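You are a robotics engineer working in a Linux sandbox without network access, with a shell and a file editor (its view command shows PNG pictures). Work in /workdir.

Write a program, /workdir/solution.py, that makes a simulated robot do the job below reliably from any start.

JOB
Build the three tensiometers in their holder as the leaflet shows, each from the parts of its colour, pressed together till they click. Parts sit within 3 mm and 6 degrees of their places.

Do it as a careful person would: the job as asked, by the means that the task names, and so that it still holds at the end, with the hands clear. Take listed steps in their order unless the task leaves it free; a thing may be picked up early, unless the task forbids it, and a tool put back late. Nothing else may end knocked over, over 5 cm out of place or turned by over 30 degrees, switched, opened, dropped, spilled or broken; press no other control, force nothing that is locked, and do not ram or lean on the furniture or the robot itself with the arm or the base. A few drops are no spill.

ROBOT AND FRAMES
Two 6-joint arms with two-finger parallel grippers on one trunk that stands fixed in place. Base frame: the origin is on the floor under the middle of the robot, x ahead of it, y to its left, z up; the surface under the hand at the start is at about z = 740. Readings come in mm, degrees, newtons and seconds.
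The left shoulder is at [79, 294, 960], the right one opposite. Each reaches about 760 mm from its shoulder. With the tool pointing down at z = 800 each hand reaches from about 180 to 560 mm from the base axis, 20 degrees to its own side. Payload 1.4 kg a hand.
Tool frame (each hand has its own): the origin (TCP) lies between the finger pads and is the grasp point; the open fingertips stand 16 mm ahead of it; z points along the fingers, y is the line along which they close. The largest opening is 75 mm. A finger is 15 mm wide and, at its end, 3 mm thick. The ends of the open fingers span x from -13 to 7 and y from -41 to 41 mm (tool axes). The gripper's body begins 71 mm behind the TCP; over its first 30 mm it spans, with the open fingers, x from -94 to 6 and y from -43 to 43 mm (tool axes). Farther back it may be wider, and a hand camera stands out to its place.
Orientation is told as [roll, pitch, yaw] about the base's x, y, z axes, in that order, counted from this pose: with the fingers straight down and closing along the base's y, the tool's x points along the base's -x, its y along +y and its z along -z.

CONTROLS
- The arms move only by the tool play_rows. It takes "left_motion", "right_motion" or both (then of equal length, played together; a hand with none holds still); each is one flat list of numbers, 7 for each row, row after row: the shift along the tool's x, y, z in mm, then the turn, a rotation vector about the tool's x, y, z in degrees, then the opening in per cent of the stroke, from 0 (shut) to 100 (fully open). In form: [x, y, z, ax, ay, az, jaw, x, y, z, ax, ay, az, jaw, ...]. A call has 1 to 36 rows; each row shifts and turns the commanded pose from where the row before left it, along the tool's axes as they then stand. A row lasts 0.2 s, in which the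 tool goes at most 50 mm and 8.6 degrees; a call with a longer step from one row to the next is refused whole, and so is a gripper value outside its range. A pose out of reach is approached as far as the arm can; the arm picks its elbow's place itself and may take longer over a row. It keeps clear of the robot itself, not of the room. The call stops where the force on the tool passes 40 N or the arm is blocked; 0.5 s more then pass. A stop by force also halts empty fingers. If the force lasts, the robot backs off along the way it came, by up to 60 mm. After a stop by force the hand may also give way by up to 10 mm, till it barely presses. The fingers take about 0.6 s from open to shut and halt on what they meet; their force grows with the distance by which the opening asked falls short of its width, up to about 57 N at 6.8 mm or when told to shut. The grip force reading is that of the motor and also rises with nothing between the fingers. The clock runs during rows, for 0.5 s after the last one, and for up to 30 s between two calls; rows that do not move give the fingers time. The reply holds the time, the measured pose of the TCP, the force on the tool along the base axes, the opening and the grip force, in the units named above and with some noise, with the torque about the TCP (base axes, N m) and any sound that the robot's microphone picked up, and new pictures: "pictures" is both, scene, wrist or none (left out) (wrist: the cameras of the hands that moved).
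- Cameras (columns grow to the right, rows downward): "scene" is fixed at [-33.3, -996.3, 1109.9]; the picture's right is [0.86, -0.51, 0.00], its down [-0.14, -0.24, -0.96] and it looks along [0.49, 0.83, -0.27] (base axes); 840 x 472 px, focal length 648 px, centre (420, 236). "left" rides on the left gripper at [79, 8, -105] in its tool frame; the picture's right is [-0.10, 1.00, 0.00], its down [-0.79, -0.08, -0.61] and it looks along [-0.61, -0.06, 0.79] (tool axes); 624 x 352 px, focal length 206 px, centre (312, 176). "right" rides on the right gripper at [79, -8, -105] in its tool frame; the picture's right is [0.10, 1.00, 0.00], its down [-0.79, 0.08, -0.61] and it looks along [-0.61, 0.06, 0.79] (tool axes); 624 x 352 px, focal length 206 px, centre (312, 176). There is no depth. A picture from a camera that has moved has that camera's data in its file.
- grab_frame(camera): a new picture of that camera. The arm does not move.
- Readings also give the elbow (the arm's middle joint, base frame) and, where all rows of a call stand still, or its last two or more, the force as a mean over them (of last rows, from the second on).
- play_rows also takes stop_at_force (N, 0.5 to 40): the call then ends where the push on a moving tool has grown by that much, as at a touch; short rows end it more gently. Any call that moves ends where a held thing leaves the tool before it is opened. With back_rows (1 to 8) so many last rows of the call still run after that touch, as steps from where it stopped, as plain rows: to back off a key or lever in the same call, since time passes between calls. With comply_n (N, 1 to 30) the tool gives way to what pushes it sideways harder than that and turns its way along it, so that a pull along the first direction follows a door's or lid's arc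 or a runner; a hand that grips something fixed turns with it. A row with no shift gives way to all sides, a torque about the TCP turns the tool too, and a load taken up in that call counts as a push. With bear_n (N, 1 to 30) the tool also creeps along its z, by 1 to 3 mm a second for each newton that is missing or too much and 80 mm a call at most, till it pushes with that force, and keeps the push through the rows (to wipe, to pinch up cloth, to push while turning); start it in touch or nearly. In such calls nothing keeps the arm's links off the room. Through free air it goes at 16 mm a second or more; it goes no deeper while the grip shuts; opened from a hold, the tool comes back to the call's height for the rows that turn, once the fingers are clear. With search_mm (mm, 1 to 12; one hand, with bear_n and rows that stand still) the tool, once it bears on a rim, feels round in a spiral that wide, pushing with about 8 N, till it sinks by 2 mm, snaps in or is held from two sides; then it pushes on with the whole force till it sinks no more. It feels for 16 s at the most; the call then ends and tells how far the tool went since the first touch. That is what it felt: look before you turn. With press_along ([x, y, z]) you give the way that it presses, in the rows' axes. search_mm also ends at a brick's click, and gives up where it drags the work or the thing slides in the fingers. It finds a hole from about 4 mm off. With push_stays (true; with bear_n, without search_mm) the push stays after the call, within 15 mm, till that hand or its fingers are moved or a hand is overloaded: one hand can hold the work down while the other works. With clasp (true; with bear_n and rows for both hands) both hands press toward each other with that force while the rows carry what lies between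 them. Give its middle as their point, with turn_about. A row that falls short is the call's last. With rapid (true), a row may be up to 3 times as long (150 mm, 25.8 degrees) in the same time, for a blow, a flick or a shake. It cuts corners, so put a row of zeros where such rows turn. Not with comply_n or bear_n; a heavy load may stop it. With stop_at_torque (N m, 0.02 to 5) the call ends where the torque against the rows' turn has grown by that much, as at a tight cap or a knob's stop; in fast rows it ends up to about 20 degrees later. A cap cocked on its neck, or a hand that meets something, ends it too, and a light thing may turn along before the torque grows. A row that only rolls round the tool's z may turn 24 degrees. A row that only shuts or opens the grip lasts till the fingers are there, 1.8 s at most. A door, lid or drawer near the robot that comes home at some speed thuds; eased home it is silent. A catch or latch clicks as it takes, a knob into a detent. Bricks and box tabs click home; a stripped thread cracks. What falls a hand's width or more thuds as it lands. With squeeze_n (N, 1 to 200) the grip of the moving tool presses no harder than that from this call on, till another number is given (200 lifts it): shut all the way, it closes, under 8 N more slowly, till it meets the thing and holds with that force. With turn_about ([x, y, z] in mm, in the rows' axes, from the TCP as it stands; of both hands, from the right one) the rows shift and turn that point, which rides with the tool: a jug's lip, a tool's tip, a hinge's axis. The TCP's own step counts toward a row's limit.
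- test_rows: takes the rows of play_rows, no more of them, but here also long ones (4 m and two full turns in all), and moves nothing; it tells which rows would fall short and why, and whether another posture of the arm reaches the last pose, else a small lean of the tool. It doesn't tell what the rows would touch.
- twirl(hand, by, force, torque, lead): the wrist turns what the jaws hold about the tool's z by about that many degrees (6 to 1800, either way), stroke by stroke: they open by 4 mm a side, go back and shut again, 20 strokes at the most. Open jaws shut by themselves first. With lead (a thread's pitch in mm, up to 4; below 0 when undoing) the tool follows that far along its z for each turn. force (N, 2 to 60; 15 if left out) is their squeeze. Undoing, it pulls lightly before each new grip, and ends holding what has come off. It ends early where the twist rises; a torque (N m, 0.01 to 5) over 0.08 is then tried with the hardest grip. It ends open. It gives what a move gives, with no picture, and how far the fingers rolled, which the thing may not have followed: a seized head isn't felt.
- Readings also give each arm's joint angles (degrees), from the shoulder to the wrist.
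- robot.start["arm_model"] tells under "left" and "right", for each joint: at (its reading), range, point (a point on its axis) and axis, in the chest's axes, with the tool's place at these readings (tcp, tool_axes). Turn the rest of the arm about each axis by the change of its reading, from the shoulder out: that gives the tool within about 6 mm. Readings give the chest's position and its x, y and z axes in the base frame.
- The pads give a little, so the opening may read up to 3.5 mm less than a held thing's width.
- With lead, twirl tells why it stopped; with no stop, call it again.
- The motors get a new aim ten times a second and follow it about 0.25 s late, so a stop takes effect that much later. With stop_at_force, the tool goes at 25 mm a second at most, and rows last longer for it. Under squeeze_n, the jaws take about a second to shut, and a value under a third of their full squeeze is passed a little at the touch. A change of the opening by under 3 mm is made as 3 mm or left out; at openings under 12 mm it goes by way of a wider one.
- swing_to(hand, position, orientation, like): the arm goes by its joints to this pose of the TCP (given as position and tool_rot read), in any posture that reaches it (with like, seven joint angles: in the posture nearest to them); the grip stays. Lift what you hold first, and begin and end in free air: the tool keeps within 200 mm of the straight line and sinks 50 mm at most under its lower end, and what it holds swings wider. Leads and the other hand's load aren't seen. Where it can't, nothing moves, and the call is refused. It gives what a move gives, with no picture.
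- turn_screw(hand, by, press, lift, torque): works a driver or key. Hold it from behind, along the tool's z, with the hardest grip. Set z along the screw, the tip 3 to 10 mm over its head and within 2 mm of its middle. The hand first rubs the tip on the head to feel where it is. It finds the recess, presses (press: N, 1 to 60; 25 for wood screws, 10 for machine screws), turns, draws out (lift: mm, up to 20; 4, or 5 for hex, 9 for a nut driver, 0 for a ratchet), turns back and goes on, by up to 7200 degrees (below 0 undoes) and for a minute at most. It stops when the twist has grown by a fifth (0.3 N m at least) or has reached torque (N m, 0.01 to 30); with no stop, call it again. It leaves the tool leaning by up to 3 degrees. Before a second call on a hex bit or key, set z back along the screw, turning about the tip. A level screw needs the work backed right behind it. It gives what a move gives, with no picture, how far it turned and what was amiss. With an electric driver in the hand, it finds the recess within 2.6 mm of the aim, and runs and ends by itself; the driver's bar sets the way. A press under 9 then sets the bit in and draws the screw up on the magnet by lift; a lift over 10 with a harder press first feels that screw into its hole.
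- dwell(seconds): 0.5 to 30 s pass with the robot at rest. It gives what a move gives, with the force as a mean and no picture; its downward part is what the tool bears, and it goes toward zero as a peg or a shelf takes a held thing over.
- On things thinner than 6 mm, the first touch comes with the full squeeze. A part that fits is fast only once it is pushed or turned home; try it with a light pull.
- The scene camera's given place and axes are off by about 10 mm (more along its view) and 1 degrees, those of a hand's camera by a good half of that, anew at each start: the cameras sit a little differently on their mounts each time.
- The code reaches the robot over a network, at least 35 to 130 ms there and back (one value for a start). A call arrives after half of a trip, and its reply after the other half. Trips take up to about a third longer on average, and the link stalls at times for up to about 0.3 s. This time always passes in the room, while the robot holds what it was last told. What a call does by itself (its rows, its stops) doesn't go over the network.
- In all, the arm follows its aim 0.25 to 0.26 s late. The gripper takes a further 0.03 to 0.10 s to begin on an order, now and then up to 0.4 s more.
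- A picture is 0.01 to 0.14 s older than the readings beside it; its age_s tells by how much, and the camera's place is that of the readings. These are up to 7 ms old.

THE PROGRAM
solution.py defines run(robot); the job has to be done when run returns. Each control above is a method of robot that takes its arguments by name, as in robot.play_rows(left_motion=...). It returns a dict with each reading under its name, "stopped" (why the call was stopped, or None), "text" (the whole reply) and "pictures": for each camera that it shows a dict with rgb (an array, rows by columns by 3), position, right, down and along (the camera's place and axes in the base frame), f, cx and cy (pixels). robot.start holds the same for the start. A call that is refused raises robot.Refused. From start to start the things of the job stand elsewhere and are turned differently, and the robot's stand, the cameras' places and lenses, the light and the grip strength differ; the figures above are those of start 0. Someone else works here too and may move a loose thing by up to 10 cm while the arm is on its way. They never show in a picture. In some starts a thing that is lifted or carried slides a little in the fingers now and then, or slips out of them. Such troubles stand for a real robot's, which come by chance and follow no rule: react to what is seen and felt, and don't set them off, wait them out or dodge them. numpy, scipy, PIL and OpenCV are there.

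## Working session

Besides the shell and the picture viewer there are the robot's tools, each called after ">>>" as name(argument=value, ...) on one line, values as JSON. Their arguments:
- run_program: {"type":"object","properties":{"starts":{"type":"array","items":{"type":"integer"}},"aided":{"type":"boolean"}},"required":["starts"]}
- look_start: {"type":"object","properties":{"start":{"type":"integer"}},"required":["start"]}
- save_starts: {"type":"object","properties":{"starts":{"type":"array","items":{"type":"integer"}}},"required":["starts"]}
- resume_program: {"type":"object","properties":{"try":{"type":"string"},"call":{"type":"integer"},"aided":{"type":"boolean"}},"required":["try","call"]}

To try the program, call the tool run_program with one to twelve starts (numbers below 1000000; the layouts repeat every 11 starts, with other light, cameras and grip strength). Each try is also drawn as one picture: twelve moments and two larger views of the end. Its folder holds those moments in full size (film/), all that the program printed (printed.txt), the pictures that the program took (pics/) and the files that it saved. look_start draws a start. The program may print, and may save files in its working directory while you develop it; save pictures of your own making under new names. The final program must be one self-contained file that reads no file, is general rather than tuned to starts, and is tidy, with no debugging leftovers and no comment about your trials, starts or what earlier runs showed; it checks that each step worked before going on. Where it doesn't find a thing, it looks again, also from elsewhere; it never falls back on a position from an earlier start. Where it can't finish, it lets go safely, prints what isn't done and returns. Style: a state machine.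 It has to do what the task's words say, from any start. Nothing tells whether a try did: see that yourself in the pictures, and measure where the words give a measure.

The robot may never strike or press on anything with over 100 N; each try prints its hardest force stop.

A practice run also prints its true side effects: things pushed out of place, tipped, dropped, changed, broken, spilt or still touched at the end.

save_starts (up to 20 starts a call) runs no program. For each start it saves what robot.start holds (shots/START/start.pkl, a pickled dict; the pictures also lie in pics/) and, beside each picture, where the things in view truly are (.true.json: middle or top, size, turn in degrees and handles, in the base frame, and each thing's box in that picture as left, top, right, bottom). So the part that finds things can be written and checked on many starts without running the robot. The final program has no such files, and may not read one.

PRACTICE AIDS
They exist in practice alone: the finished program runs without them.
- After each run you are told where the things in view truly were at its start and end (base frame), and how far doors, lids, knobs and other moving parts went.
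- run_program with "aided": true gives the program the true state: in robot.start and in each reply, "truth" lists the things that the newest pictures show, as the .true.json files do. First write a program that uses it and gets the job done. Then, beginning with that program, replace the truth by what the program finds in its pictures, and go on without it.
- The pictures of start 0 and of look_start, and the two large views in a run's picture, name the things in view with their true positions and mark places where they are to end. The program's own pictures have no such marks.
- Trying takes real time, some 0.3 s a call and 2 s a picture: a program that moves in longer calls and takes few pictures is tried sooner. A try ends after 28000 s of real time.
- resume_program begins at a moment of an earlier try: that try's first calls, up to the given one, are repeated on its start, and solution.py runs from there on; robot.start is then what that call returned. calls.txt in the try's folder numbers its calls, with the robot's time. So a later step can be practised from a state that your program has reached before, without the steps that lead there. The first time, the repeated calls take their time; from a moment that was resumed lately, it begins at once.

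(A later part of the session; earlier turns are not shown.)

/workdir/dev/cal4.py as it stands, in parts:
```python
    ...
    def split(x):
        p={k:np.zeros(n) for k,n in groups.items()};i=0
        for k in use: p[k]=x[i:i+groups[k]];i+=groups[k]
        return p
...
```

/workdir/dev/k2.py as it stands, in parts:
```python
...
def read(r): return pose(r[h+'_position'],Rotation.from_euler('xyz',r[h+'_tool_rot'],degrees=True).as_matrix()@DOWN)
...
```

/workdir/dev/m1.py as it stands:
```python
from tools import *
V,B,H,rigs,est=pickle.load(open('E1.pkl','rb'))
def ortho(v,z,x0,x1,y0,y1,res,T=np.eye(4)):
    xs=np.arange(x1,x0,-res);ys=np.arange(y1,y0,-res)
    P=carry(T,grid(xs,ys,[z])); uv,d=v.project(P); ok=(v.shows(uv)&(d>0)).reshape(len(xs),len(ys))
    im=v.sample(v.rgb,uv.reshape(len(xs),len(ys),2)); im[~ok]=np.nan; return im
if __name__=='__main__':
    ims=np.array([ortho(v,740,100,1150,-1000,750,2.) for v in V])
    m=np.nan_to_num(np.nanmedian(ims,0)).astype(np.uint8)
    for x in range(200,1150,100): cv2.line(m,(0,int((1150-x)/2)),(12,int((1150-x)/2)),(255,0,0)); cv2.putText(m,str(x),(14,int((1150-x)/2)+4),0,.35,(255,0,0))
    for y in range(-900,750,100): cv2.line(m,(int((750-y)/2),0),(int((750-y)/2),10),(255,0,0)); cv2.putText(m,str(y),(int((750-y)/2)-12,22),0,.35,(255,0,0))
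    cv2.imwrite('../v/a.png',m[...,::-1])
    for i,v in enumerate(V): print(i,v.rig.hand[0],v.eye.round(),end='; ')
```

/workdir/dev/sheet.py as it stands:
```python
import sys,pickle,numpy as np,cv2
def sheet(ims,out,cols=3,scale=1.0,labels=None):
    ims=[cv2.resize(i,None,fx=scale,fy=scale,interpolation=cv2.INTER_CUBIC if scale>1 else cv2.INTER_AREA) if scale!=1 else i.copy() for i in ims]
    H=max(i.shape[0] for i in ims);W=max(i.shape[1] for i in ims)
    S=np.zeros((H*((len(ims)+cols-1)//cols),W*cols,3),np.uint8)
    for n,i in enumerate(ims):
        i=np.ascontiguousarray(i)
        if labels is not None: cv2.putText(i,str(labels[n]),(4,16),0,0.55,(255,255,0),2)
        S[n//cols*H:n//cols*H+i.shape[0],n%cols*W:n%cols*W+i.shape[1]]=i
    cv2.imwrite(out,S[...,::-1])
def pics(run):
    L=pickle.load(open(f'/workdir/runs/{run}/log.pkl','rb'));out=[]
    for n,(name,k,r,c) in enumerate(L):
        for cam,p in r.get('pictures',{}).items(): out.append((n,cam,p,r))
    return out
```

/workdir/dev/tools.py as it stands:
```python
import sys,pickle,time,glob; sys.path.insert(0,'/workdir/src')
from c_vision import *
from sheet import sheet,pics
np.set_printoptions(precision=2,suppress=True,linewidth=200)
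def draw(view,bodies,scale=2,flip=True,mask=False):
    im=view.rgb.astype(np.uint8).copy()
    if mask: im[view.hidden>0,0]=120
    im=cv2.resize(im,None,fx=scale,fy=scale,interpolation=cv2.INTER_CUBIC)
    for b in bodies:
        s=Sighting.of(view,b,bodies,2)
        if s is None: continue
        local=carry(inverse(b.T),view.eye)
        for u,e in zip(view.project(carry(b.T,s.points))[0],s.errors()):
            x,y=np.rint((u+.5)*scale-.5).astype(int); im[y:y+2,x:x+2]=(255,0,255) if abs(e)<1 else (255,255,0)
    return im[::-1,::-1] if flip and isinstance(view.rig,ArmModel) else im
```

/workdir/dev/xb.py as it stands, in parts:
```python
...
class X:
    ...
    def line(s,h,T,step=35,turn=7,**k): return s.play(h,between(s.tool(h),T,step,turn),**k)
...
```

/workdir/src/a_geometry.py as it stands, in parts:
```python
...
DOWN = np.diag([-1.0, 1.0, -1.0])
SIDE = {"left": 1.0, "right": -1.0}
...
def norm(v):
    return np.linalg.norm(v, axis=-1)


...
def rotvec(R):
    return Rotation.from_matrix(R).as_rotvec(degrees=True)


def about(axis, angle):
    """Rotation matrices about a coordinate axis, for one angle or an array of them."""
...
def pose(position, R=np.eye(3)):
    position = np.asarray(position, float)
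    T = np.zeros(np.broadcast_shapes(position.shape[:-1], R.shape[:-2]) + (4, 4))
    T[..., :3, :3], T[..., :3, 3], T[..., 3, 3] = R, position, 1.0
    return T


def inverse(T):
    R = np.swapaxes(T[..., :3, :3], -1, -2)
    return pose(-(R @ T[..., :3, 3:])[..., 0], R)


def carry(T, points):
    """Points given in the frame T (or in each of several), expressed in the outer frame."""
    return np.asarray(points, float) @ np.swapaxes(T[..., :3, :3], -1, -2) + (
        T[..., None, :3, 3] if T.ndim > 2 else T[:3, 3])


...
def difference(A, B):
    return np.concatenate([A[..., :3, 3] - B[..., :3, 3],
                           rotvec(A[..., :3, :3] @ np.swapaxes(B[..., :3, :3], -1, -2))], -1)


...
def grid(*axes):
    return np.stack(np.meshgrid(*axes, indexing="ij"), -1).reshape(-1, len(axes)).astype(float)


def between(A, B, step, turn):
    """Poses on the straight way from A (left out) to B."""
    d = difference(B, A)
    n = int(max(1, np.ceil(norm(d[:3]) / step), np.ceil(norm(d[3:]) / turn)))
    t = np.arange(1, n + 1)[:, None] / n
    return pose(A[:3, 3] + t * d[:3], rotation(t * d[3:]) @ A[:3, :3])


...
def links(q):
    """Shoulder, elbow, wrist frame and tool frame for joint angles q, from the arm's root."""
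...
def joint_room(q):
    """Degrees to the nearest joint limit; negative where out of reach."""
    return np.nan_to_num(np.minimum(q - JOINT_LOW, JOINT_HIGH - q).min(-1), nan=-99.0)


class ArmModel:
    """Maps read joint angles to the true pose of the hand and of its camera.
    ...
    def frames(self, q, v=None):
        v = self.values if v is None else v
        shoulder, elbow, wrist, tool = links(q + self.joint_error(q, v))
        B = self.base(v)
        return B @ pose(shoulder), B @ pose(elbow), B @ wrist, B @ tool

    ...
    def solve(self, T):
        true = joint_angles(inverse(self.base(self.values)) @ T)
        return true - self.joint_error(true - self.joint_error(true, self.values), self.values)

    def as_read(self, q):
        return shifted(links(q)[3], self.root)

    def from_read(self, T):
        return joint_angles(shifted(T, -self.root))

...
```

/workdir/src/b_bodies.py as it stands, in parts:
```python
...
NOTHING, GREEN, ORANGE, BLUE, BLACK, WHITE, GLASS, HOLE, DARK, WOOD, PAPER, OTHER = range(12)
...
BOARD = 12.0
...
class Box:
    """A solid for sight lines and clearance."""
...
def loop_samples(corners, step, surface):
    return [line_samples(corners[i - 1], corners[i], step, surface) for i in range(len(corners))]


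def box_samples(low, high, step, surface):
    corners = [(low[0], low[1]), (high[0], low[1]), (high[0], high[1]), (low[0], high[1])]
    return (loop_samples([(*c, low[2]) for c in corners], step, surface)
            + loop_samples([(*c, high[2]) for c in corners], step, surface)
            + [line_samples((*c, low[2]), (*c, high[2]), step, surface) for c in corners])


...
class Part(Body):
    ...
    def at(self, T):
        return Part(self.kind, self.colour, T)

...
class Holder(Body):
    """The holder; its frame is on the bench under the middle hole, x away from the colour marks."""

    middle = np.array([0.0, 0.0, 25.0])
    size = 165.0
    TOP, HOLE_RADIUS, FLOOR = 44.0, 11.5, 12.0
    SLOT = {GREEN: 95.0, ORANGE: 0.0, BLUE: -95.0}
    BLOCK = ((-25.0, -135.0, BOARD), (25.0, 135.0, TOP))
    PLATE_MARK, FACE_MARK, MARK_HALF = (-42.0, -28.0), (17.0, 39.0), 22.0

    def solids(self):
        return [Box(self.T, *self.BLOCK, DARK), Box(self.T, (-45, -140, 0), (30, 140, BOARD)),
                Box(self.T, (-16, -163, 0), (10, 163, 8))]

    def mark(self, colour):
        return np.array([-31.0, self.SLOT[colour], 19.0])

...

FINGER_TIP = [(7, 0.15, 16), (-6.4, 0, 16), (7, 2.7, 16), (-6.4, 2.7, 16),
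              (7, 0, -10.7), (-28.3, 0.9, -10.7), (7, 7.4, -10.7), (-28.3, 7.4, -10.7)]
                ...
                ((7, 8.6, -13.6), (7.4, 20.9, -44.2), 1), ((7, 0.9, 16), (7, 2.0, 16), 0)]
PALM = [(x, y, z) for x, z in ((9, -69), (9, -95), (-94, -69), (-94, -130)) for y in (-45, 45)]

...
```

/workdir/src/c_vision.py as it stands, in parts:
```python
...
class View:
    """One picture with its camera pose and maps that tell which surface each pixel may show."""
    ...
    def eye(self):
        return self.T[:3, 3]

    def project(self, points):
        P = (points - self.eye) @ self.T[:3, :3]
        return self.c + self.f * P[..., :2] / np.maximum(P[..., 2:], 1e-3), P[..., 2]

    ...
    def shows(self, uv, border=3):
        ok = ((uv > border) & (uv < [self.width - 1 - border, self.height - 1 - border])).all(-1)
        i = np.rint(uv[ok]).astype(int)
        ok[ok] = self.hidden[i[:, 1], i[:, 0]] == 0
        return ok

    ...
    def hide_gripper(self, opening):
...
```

View /workdir/v/a.png

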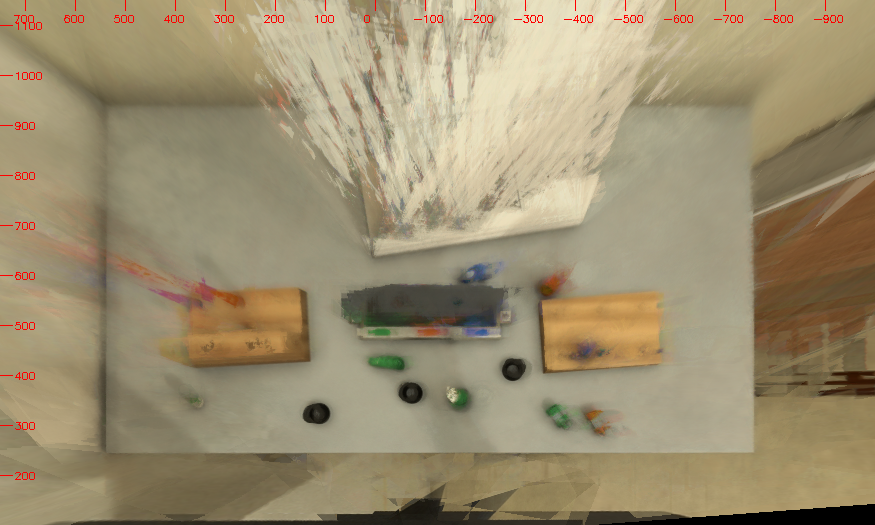

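```bash
cd /workdir; python - <<'E'
import re
s=open('src/b_bodies.py').read()
s=s.replace("PALM = [(x, y, z) for x, z in ((9, -69), (9, -95), (-94, -69), (-94, -130)) for y in (-45, 45)]","PALM = [(x, y, z) for x, z in ((9, -69), (9, -95), (-66, -66), (-66, -130)) for y in (-44, 44)]")
open('src/b_bodies.py','w').write(s)
E
cd dev; cat > s1.py <<'E'
from tools import *
SURVEY=[(0,270,975,0,0,0),(38,250,960,0,0,-25),(30,400,965,14,-15,0),(30,470,950,28,0,-65),(32,440,950,22,12,70),(5,470,950,28,0,0),(-8,430,950,18,10,-60),(-8,400,955,14,-10,60),(-18,280,965,0,0,25)]
def survey_pose(h,swing,r,z,lean,side,roll):
    s=-SIDE[h]
    return pose([60,-300*s,0],about(2,s*swing))@pose([r,0,z],about(1,-lean)@about(0,s*side)@DOWN@about(2,s*roll))
if __name__=='__main__':
  st=[pickle.load(open(f'../shots/{k}/start.pkl','rb')) for k in range(31)]
  for h in SIDE:
    P=np.array([s[h+'_position'] for s in st]); print(h,P.min(0),P.max(0))
  xs=np.arange(760,230,-10);ys=np.arange(560,-780,-10);G=grid(xs,ys,[750]);cov=np.zeros(len(G));best=np.zeros(len(G))
  for h in SIDE:
    m=ArmModel(h)
    for p in SURVEY:
        T=survey_pose(h,*p);q=m.solve(T);C=T@m.given_mount
        if h=='left': print(p,q.round(),joint_room(q).round(),T[:3,3].round(),C[:3,3].round())
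        v=View(dict(rgb=np.zeros((352,624,3)),f=206,cx=312,cy=176,right=C[:3,0],down=C[:3,1],along=C[:3,2],position=C[:3,3]),m);v.hide_gripper(75)
        uv,d=v.project(G);ok=v.shows(uv,8)&(d>0);dist=norm(G-v.eye);cov+=ok&(dist<520);best=np.maximum(best,ok*206/dist)
  cov=cov.reshape(len(xs),-1).astype(int)
  for i in range(0,len(xs),4): print(xs[i],''.join('%x'%min(c,15) for c in cov[i,::2]))
E
python s1.py
```

```text
left [263.6  54.3 973. ] [ 359.3  275.5 1029.4]
right [ 259.9 -464.8  969.8] [ 365.2  -43.3 1011. ]
(0, 270, 975, 0, 0, 0) [ 0.  9. 96. 75.  0.  0.] 13.0 [330. 300. 975.] [ 251.  308. 1080.]
(38, 250, 960, 0, 0, -25) [-42.   4. 105.  71.   0.  21.] 17.0 [257. 146. 960.] [ 228.  220. 1065.]
(30, 400, 965, 14, -15, 0) [-36.  27.  75.  66.  16.  -6.] 22.0 [406. 100. 965.] [ 308.  134. 1046.]
(30, 470, 950, 28, 0, -65) [-36.  24.  87.  41.   3.  60.] 47.0 [467.  65. 950.] [ 442.  166. 1030.]
(32, 440, 950, 22, 12, 70) [-21.  24.  87.  49. -16. -60.] 39.0 [433.  67. 950.] [ 343.   66. 1046.]
(5, 470, 950, 28, 0, 0) [-5. 28. 78. 46.  0. -0.] 42.0 [528. 259. 950.] [ 410.  277. 1006.]
(-8, 430, 950, 18, 10, -60) [  7.  23.  84.  55. -10.  59.] 33.0 [486. 360. 950.] [ 415.  440. 1026.]
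(-8, 400, 955, 14, -10, 60) [  9.  20.  86.  60.  10. -59.] 28.0 [456. 356. 955.] [ 401.  265. 1033.]
(-18, 280, 965, 0, 0, 25) [ 21.  11.  96.  73.   0. -22.] 15.0 [326. 387. 965.] [ 263.  338. 1070.]
760 1223333333333332233312333344444333321333223333333333332210000000000
720 1122333333333333445444555566666555544454433333333333322111100000000
680 2223333333344444454566666878887866666545444444333333332222211000000
640 2222333355566666898766689888888898666789866666555333322222221000000
600 3333334455567778888988989a98889a98988988887776555443333331111000000
560 3332221224677887888879899988888999897888878877642212223332221100000
520 33333233334566577887887abba989abba788788775665433332333333322110000
480 33333443345565578888889bb9998999bb988888875565543344333333221100000
440 3333444444554557778888ba99aa8aa99ab88887775545544444433333221100000
400 33333334444444677666778889bbabb988877666776444444433333332222220000
360 2233333333234466666567799aaa8aaa99776566666443233333333222222220000
320 3333333332222346555667888899899888876655564322223333333333333332110
280 3333333322222122333666678887678887666633322122222333333333333331110
240 2222222111100001122234445776667754443222110000111122222222222211110
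```

```bash
cd /workdir/dev; cat > m2.py <<'E'
from m1 import *
out=[]
for s in range(11):
    ims=[]
    for k in range(s,31,11):
        st=pickle.load(open(f'../shots/{k}/start.pkl','rb'))
        for h in SIDE:
            v=View(st['pictures'][h],ArmModel(h)); v.hide_gripper(75); ims.append(ortho(v,740,100,1100,-900,800,4.))
    m=np.nan_to_num(np.nanmedian(ims,0)).astype(np.uint8)
    for y in (600,500,0,-600): cv2.line(m,(int((800-y)/4),225),(int((800-y)/4),250),(255,0,0))
    for x in (250,500,750): cv2.line(m,(0,int((1100-x)/4)),(12,int((1100-x)/4)),(255,0,0))
    out.append(m)
sheet(out,'../v/a.png',3,1,range(11))
E
python m2.py 2>/dev/null
```

```text
(no output)
```

View /workdir/v/a.png

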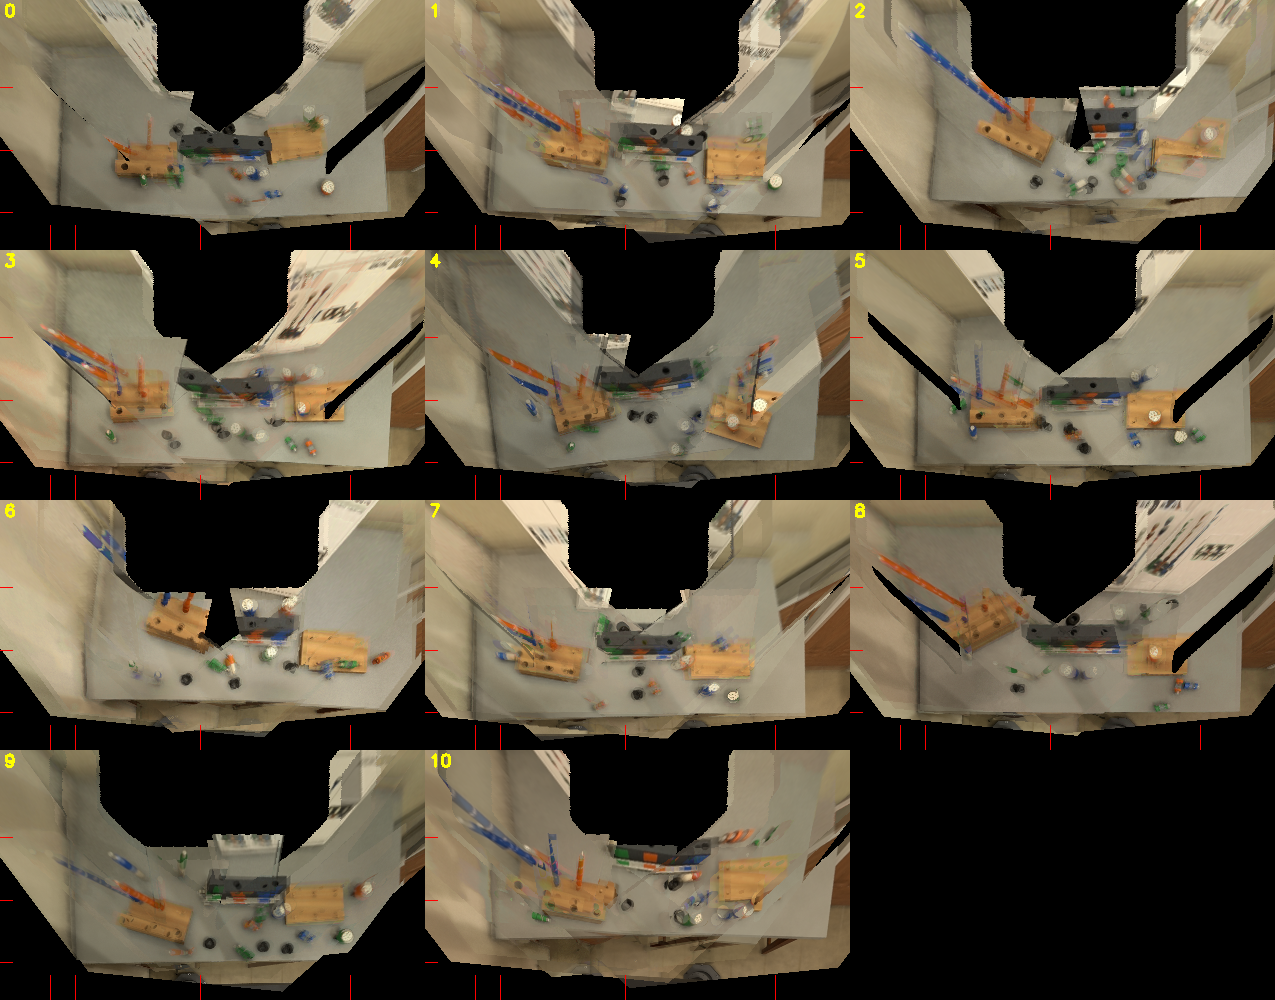

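```bash
cd /workdir/dev; cat > m3.py <<'E'
from m1 import *
def mk(idx,z,T,ext=(90,135),res=.6):
    ims=np.array([ortho(V[i],z,-ext[0],ext[0],-ext[1],ext[1],res,T) for i in idx])
    m=np.nan_to_num(np.nanmedian(ims,0)).astype(np.uint8)
    for x in range(-80,81,10): cv2.line(m,(0,int((ext[0]-x)/res)),(6+6*(x%50==0),int((ext[0]-x)/res)),(255,0,0))
    for y in range(-130,131,10): cv2.line(m,(int((ext[1]-y)/res),0),(int((ext[1]-y)/res),6+6*(y%50==0)),(255,0,0))
    return m
R=pose([491,249,0],about(2,3));P=pose([482,-445,0],about(2,4))
a=[mk([36,37,45,46,48,49],752,R),mk([36,37,45,46,48,49],774,R),mk([3,31,34,35,32],752,P),mk([3,31,34,35,32],761,P)]
sheet(a+[V[46].rgb[::-1,::-1].astype(np.uint8)[:300,90:540],V[17].rgb[::-1,::-1].astype(np.uint8)[:300,0:450]],'../v/a.png',3)
E
python m3.py 2>/dev/null
```

```text
(no output)
```

View /workdir/v/a.png

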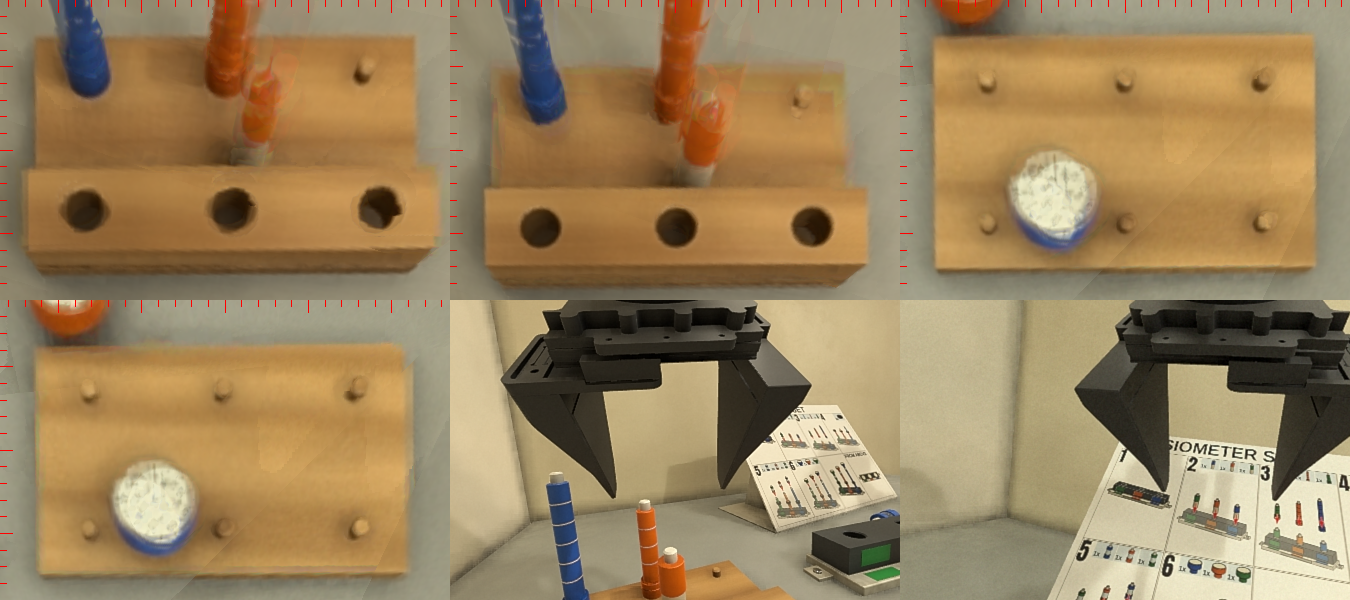

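```bash
cd /workdir/dev; cat > m4.py <<'E'
from m1 import *
import json
S=set()
for f in glob.glob('../shots/*/pics/*.true.json'):
    for t in json.load(open(f))['things']:
        if t['name']=='leaflet': S.add((int(f.split('/')[2])%11,tuple(t['centre']),tuple(t['size']),t['yaw'],t['tilt'],tuple(t['foot_top_z'])))
for s in sorted(S): print(s)
T=pose([761,-187,740],about(2,9))
def proj(v,P,im,c):
    uv=v.project(carry(T,np.array(P,float)))[0]
    cv2.polylines(im,[np.rint((uv+.5)*2-.5).astype(np.int32)],True,c,1)
out=[]
for i in (12,30,49,16):
    v=V[i];im=cv2.resize(v.rgb.astype(np.uint8),None,fx=2,fy=2,interpolation=cv2.INTER_CUBIC)
    proj(v,[(-88,-210,0),(-88,210,0),(45,210,266),(45,-210,266)],im,(255,0,0))
    proj(v,[(-88,-210,0),(-88,210,0),(88,210,0),(88,-210,0)],im,(0,0,255))
    uv=v.project(carry(T,[0,0,100.]))[0]*2; x,y=np.clip(uv-[330,220],0,[1248-660,704-440]).astype(int)
    out.append(im[y:y+440,x:x+660][::-1,::-1])
sheet(out,'../v/a.png',2)
E
python m4.py 2>/dev/null
```

```text
(no output)
```

View /workdir/v/a.png

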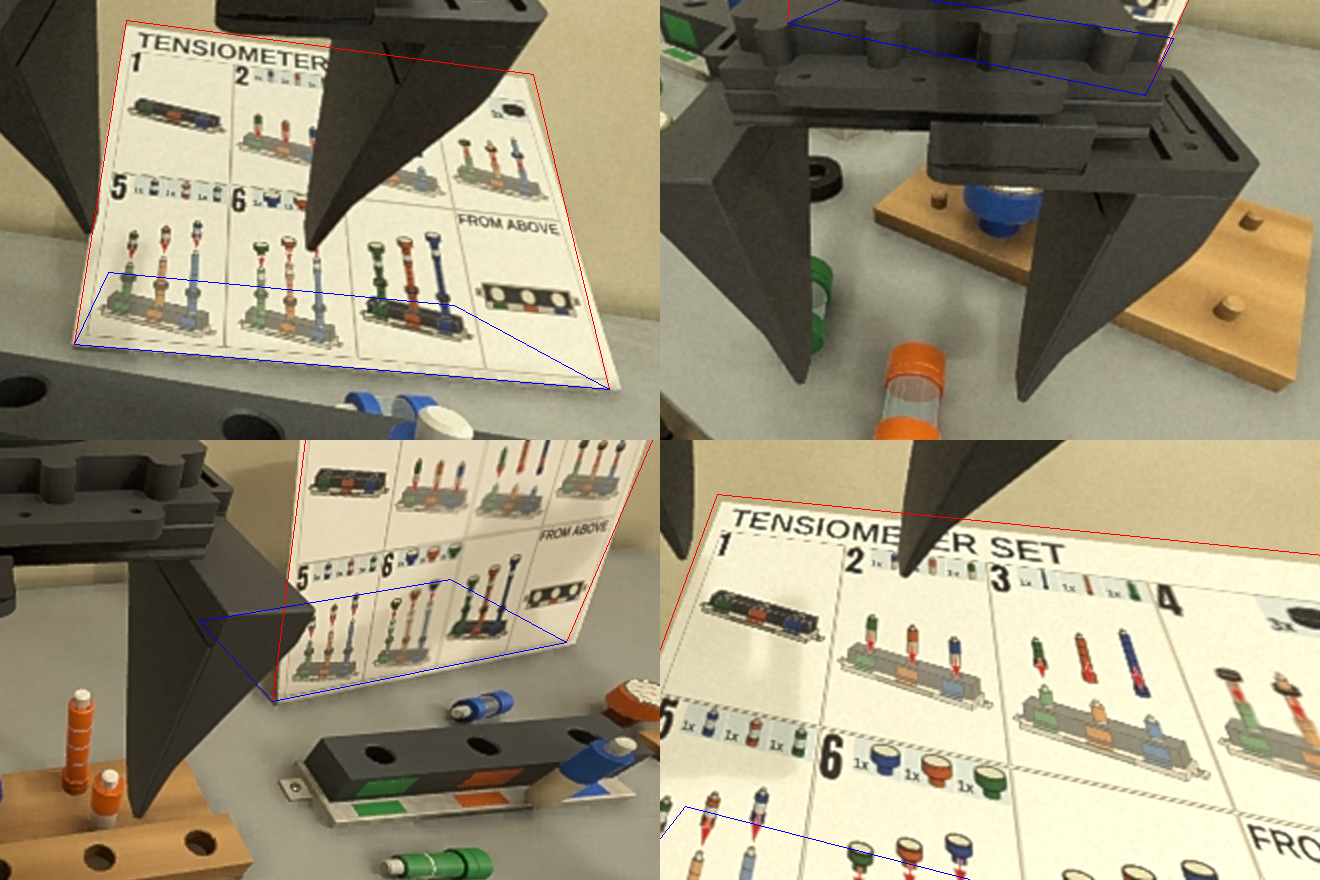

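```bash
cd /workdir; python - <<'E'
s=open('src/b_bodies.py').read()
s=s.replace('''FINGER_TIP = [''','''class Rack(Body):
    """A wooden board with pegs; the cup rack also has a block with holes along its front."""

    middle = np.array([0.0, 0.0, 8.0])
    size = 136.0
    PLATE, BLOCK = ((-69.0, -114.5, 0.0), (69.0, 114.5, BOARD)), ((-69.0, -114.5, BOARD), (-23.0, 114.5, 34.0))

    def __init__(self, T, with_block):
        super().__init__(T)
        self.boxes = [self.PLATE, self.BLOCK][:1 + with_block]
        self.pegs = grid([44.5] if with_block else [-44.5, 44.5], [-82, 0, 82], [BOARD])

    def solids(self):
        return ([Box(self.T, *box, WOOD) for box in self.boxes]
                + [Box(self.T @ pose(peg), (-4.5, -4.5, 0), (4.5, 4.5, 9), WOOD) for peg in self.pegs])

    def edges(self, eye, step):
        return [edge for box in self.boxes for edge in box_samples(*box, 3 * step, WOOD)]


class Leaflet(Body):
    """The leaflet on its stand; its frame is at the middle of the sheet's lower edge."""

    middle = np.array([70.0, 0.0, 130.0])
    size = 265.0
    SHEET, HALF, HEIGHT = pose([0.0, 0.0, 2.0], about(1, 28.0)), 210.0, 297.0

    def solids(self):
        return [Box(self.T @ self.SHEET, (0, -self.HALF, 0), (3, self.HALF, self.HEIGHT), PAPER),
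                Box(self.T, (3, -self.HALF, 0), (180, self.HALF, 1.5)), Box(self.T, (90, -150, 0), (170, 150, 150))]

    def edges(self, eye, step):
        corners = [(0, -self.HALF, 0), (0, self.HALF, 0), (0, self.HALF, self.HEIGHT), (0, -self.HALF, self.HEIGHT)]
        return loop_samples(carry(self.SHEET, corners), 3 * step, PAPER)


FINGER_TIP = [''')
s=s.replace("PLATE_MARK, FACE_MARK, MARK_HALF = (-42.0, -28.0), (17.0, 39.0), 22.0","PLATE_MARK, FACE_MARK, MARK_HALF = (-42.0, -28.0), (16.0, 39.0), 22.0")
open('src/b_bodies.py','w').write(s)
E
cat > src/d_arm.py <<'E'
from c_vision import *  #DEV


# ---------------------------------------------------------------- the arms

FULL_OPEN = 75.0
STIFFNESS = np.radians([400.0, 400.0, 400.0, 13.0, 13.0, 13.0])


def finger_spheres():
    """Spheres (x, y, z, radius) that cover a shut finger, with a margin that grows from its tip."""
    rows = []
    for z, far, thickness, radius in ((15, -6.4, 3, 2), (9, -12, 4.2, 2.2), (1, -19, 5.8, 2.5), (-10, -28, 7.4, 3),
                                      (-22, -38, 12, 4), (-33, -53, 16.5, 5), (-47, -92, 22, 6), (-58, -92, 26, 7)):
        inset = radius / 2
        for x in np.linspace(far + inset, 7 - inset, int((7 - far) / (3.2 * radius)) + 2):
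            rows += [(x, y, z, radius) for y in (inset, thickness - inset)]
    return np.array(rows, float)


def palm_spheres(mount):
    """Spheres that cover the gripper's body and its camera."""
    camera = carry(mount, np.vstack([grid([-8, 8], [-8, 8], [-25, -9]), [0, 0, -17]]))
    rows = [(*p, 8.0) for p in camera] + [(x, camera[-1, 1], -124, 10) for x in np.arange(-5, 80, 12)]
    rows += [(*p, 19) for p in grid([-82, -56, -30, -4], [-32, 0, 32], [-78])]
    rows += [(-82, y, -104, 20) for y in (-15, 15)] + [(-44, 0, z, 36) for z in (-105, -130, -155, -178)]
    return np.array(rows, float)


FINGER_SPHERES = finger_spheres()


class Arm:
    """One arm: its readings, its calibration and the space that it takes up."""

    def __init__(self, hand):
        self.hand, self.side, self.model = hand, SIDE[hand], ArmModel(hand)
        self.palm = palm_spheres(self.model.given_mount)
        self.jaw, self.play, self.light, self.load = FULL_OPEN, np.zeros(6), None, None
        self.read = self.q = self.opening = self.force = None

    def note(self, reply):
        R = Rotation.from_euler("xyz", reply[self.hand + "_tool_rot"], degrees=True).as_matrix()
        self.read = pose(reply[self.hand + "_position"], R @ DOWN)
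        self.q = self.model.from_read(self.read)
        self.opening = float(reply[self.hand + "_width"])
        self.force = np.array(reply.get(self.hand + "_mean force") or reply[self.hand + "_contact_force"], float)

    @property
    def tool(self):
        return self.model.tool(self.q + self.play)

    def solve(self, T):
        return self.model.solve(T) - self.play

    def held(self):
        """The part in the fingers, at its place in the room."""
        return self.load and self.load.at(self.tool @ self.load.T)

    def hand_spheres(self, opening, load=None):
        fingers = [(FINGER_SPHERES + [0, opening / 2, 0, 0]) * [1, side, 1, 1] for side in (1, -1)]
        skin = carry(load.T, load.skin()) if load else np.zeros((0, 3))
        return np.vstack([*fingers, self.palm, np.c_[skin, np.full(len(skin), 0.5)]])

    def link_spheres(self, q):
        """Centres and radii of spheres over the links, for each row of joint angles; and the tool's poses."""
        shoulder, elbow, wrist, tool = self.model.frames(np.atleast_2d(q))
        a, b, c = shoulder[:, None, :3, 3], elbow[:, None, :3, 3], wrist[:, None, :3, 3]
        t = np.linspace(0, 1, 6)[:, None]
        motors = carry(wrist, [(0, 0, -38), (0, 0, -74), (52, 0, -74), (76, 0, -74)])
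        centres = np.concatenate([a + t * (b - a), b + t[1:] * (c - b), motors], 1)
        return centres, np.r_[[62.0] * 6, 66, 62, 58, 54, 52, 46, 44, 38, 40], tool

    def spheres(self, q, opening, load=None):
        centres, radii, tool = self.link_spheres(q)
        hand = self.hand_spheres(opening, load)
        return np.concatenate([carry(tool, hand[:, :3]), centres], 1), np.r_[hand[:, 3], radii]

    def bulk(self):
        """A few large spheres that cover the whole arm as it stands."""
        centres, radii, tool = self.link_spheres(self.q)
        hand = np.array([(-44, 0, -130, 52), (-70, 0, -70, 72), (-15, 0, -62, 72), (-10, 0, -10, 54),
                         (30, 0, -124, 26), (82, 0, -118, 32)], float)
        return np.vstack([centres[0], carry(tool[0], hand[:, :3])]), np.r_[radii, hand[:, 3]]

    def pressing(self, q, force):
        """The joint angles to ask for so that the soft arm, held at q, presses straight down."""
        lever = (links(q[..., None, :] + 1e-3 * np.eye(6))[3][..., 2, 3] - links(q)[3][..., 2, 3][..., None]) / 1e-3
        return q - np.degrees(lever) / 1000 * force / STIFFNESS


class Drive:
    """Turns joint paths into rows and keeps both arms' readings up to date."""

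    STEP, TURN, MOST_ROWS = 42.0, 7.5, 36

    def __init__(self, robot):
        self.robot = robot
        self.arms = [Arm(hand) for hand in SIDE]
        self.heard = []
        self.note(robot.start)

    def other(self, arm):
        return self.arms[arm is self.arms[0]]

    def note(self, reply):
        for arm in self.arms:
            arm.note(reply)
        self.heard.append(str(reply.get("heard") or ""))

    def rows(self, arm, path, start):
        rows = []
        for goal in arm.model.as_read(np.reshape(path, (-1, 6))) if len(path) else ():
            for T in between(start, goal, self.STEP, self.TURN):
                step, start = inverse(start) @ T, T
                rows.append([*step[:3, 3], *rotvec(step[:3, :3])])
        return rows

    def play(self, arm, path=(), still=0, start=None, **options):
        """Follows a path of joint angles from the present pose, or from a commanded one; gives the last reply."""
        rows = self.rows(arm, path, arm.read if start is None else start) + [[0.0] * 6] * still
        motion = np.c_[rows, np.full(len(rows), 100 * arm.jaw / FULL_OPEN)]
        for first in range(0, len(motion), self.MOST_ROWS):
            chunk = {arm.hand + "_motion": motion[first:first + self.MOST_ROWS].ravel().tolist()}
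            reply = self.robot.play_rows(**chunk, **options)
            self.note(reply)
            if reply["stopped"]:
                break
        return reply

    def travel(self, arm, corners):
        """Goes through corners that are joined by straight lines in joint space."""
        path, q = [], arm.q
        for corner in corners:
            n = 1
            while n < 200:
                steps = q + np.arange(n + 1)[:, None] / n * (corner - q)
                T = links(steps)[3]
                d = difference(T[1:], T[:-1])
                if norm(d[:, :3]).max() < 0.8 * self.STEP and norm(d[:, 3:]).max() < 0.9 * self.TURN:
                    break
                n += 1
            path, q = path + list(steps[1:]), corner
        arm.play = np.zeros(6)
        return self.play(arm, path, still=1)

    def slide(self, arm, goal, step=12.0, still=1, **options):
        """Takes the tool straight to a pose; gives the reply, or None where that is out of reach."""
        path = arm.solve(between(arm.tool, goal, step, 3.0))
        return self.play(arm, path, still, **options) if joint_room(path).min() > -2 else None

    def grip(self, arm, opening, squeeze=200.0):
        arm.jaw = float(np.clip(opening, 0.0, FULL_OPEN))
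        return self.play(arm, still=2, squeeze_n=squeeze)

    def picture(self, arm):
        return self.play(arm, still=2, pictures="wrist")["pictures"][arm.hand]
E
cat > solution.py <<'E'
import sys,pickle; sys.path.insert(0,'/workdir/src')
from d_arm import *
INNER=[(0,270,975,0,0,0),(38,250,960,0,0,-25),(30,400,965,14,-15,0),(30,470,950,28,0,-65),(32,440,950,22,12,70),(8,470,950,28,0,0)]
OUTER=[(-8,400,955,14,-10,60),(-8,430,950,18,10,-60),(-18,280,965,0,0,25),(-35,380,955,12,0,-10)]
def survey_pose(h,swing,r,z,lean,side,roll):
    s=-SIDE[h]
    return pose([60,-300*s,0],about(2,s*swing))@pose([r,0,z],about(1,-lean)@about(0,s*side)@DOWN@about(2,s*roll))
def run(robot):
    d=Drive(robot); out=[]
    for a in d.arms: d.travel(a,[a.solve(survey_pose(a.hand,0,250,985,0,0,0))])
    for a in d.arms:
        for p in INNER+(OUTER if a.side<0 else [(6,400,955,14,-10,60),(8,430,950,18,10,-60)]):
            r=d.travel(a,[a.solve(survey_pose(a.hand,*p))])
            if r['stopped']: print(r['stopped'])
            r=d.play(a,still=2,pictures='wrist'); out.append((a.hand,r))
        d.travel(a,[a.solve(survey_pose(a.hand,0,250,985,0,0,0))])
    pickle.dump((robot.start,out),open('survey.pkl','wb'))
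E
```

```text
(no output)
```

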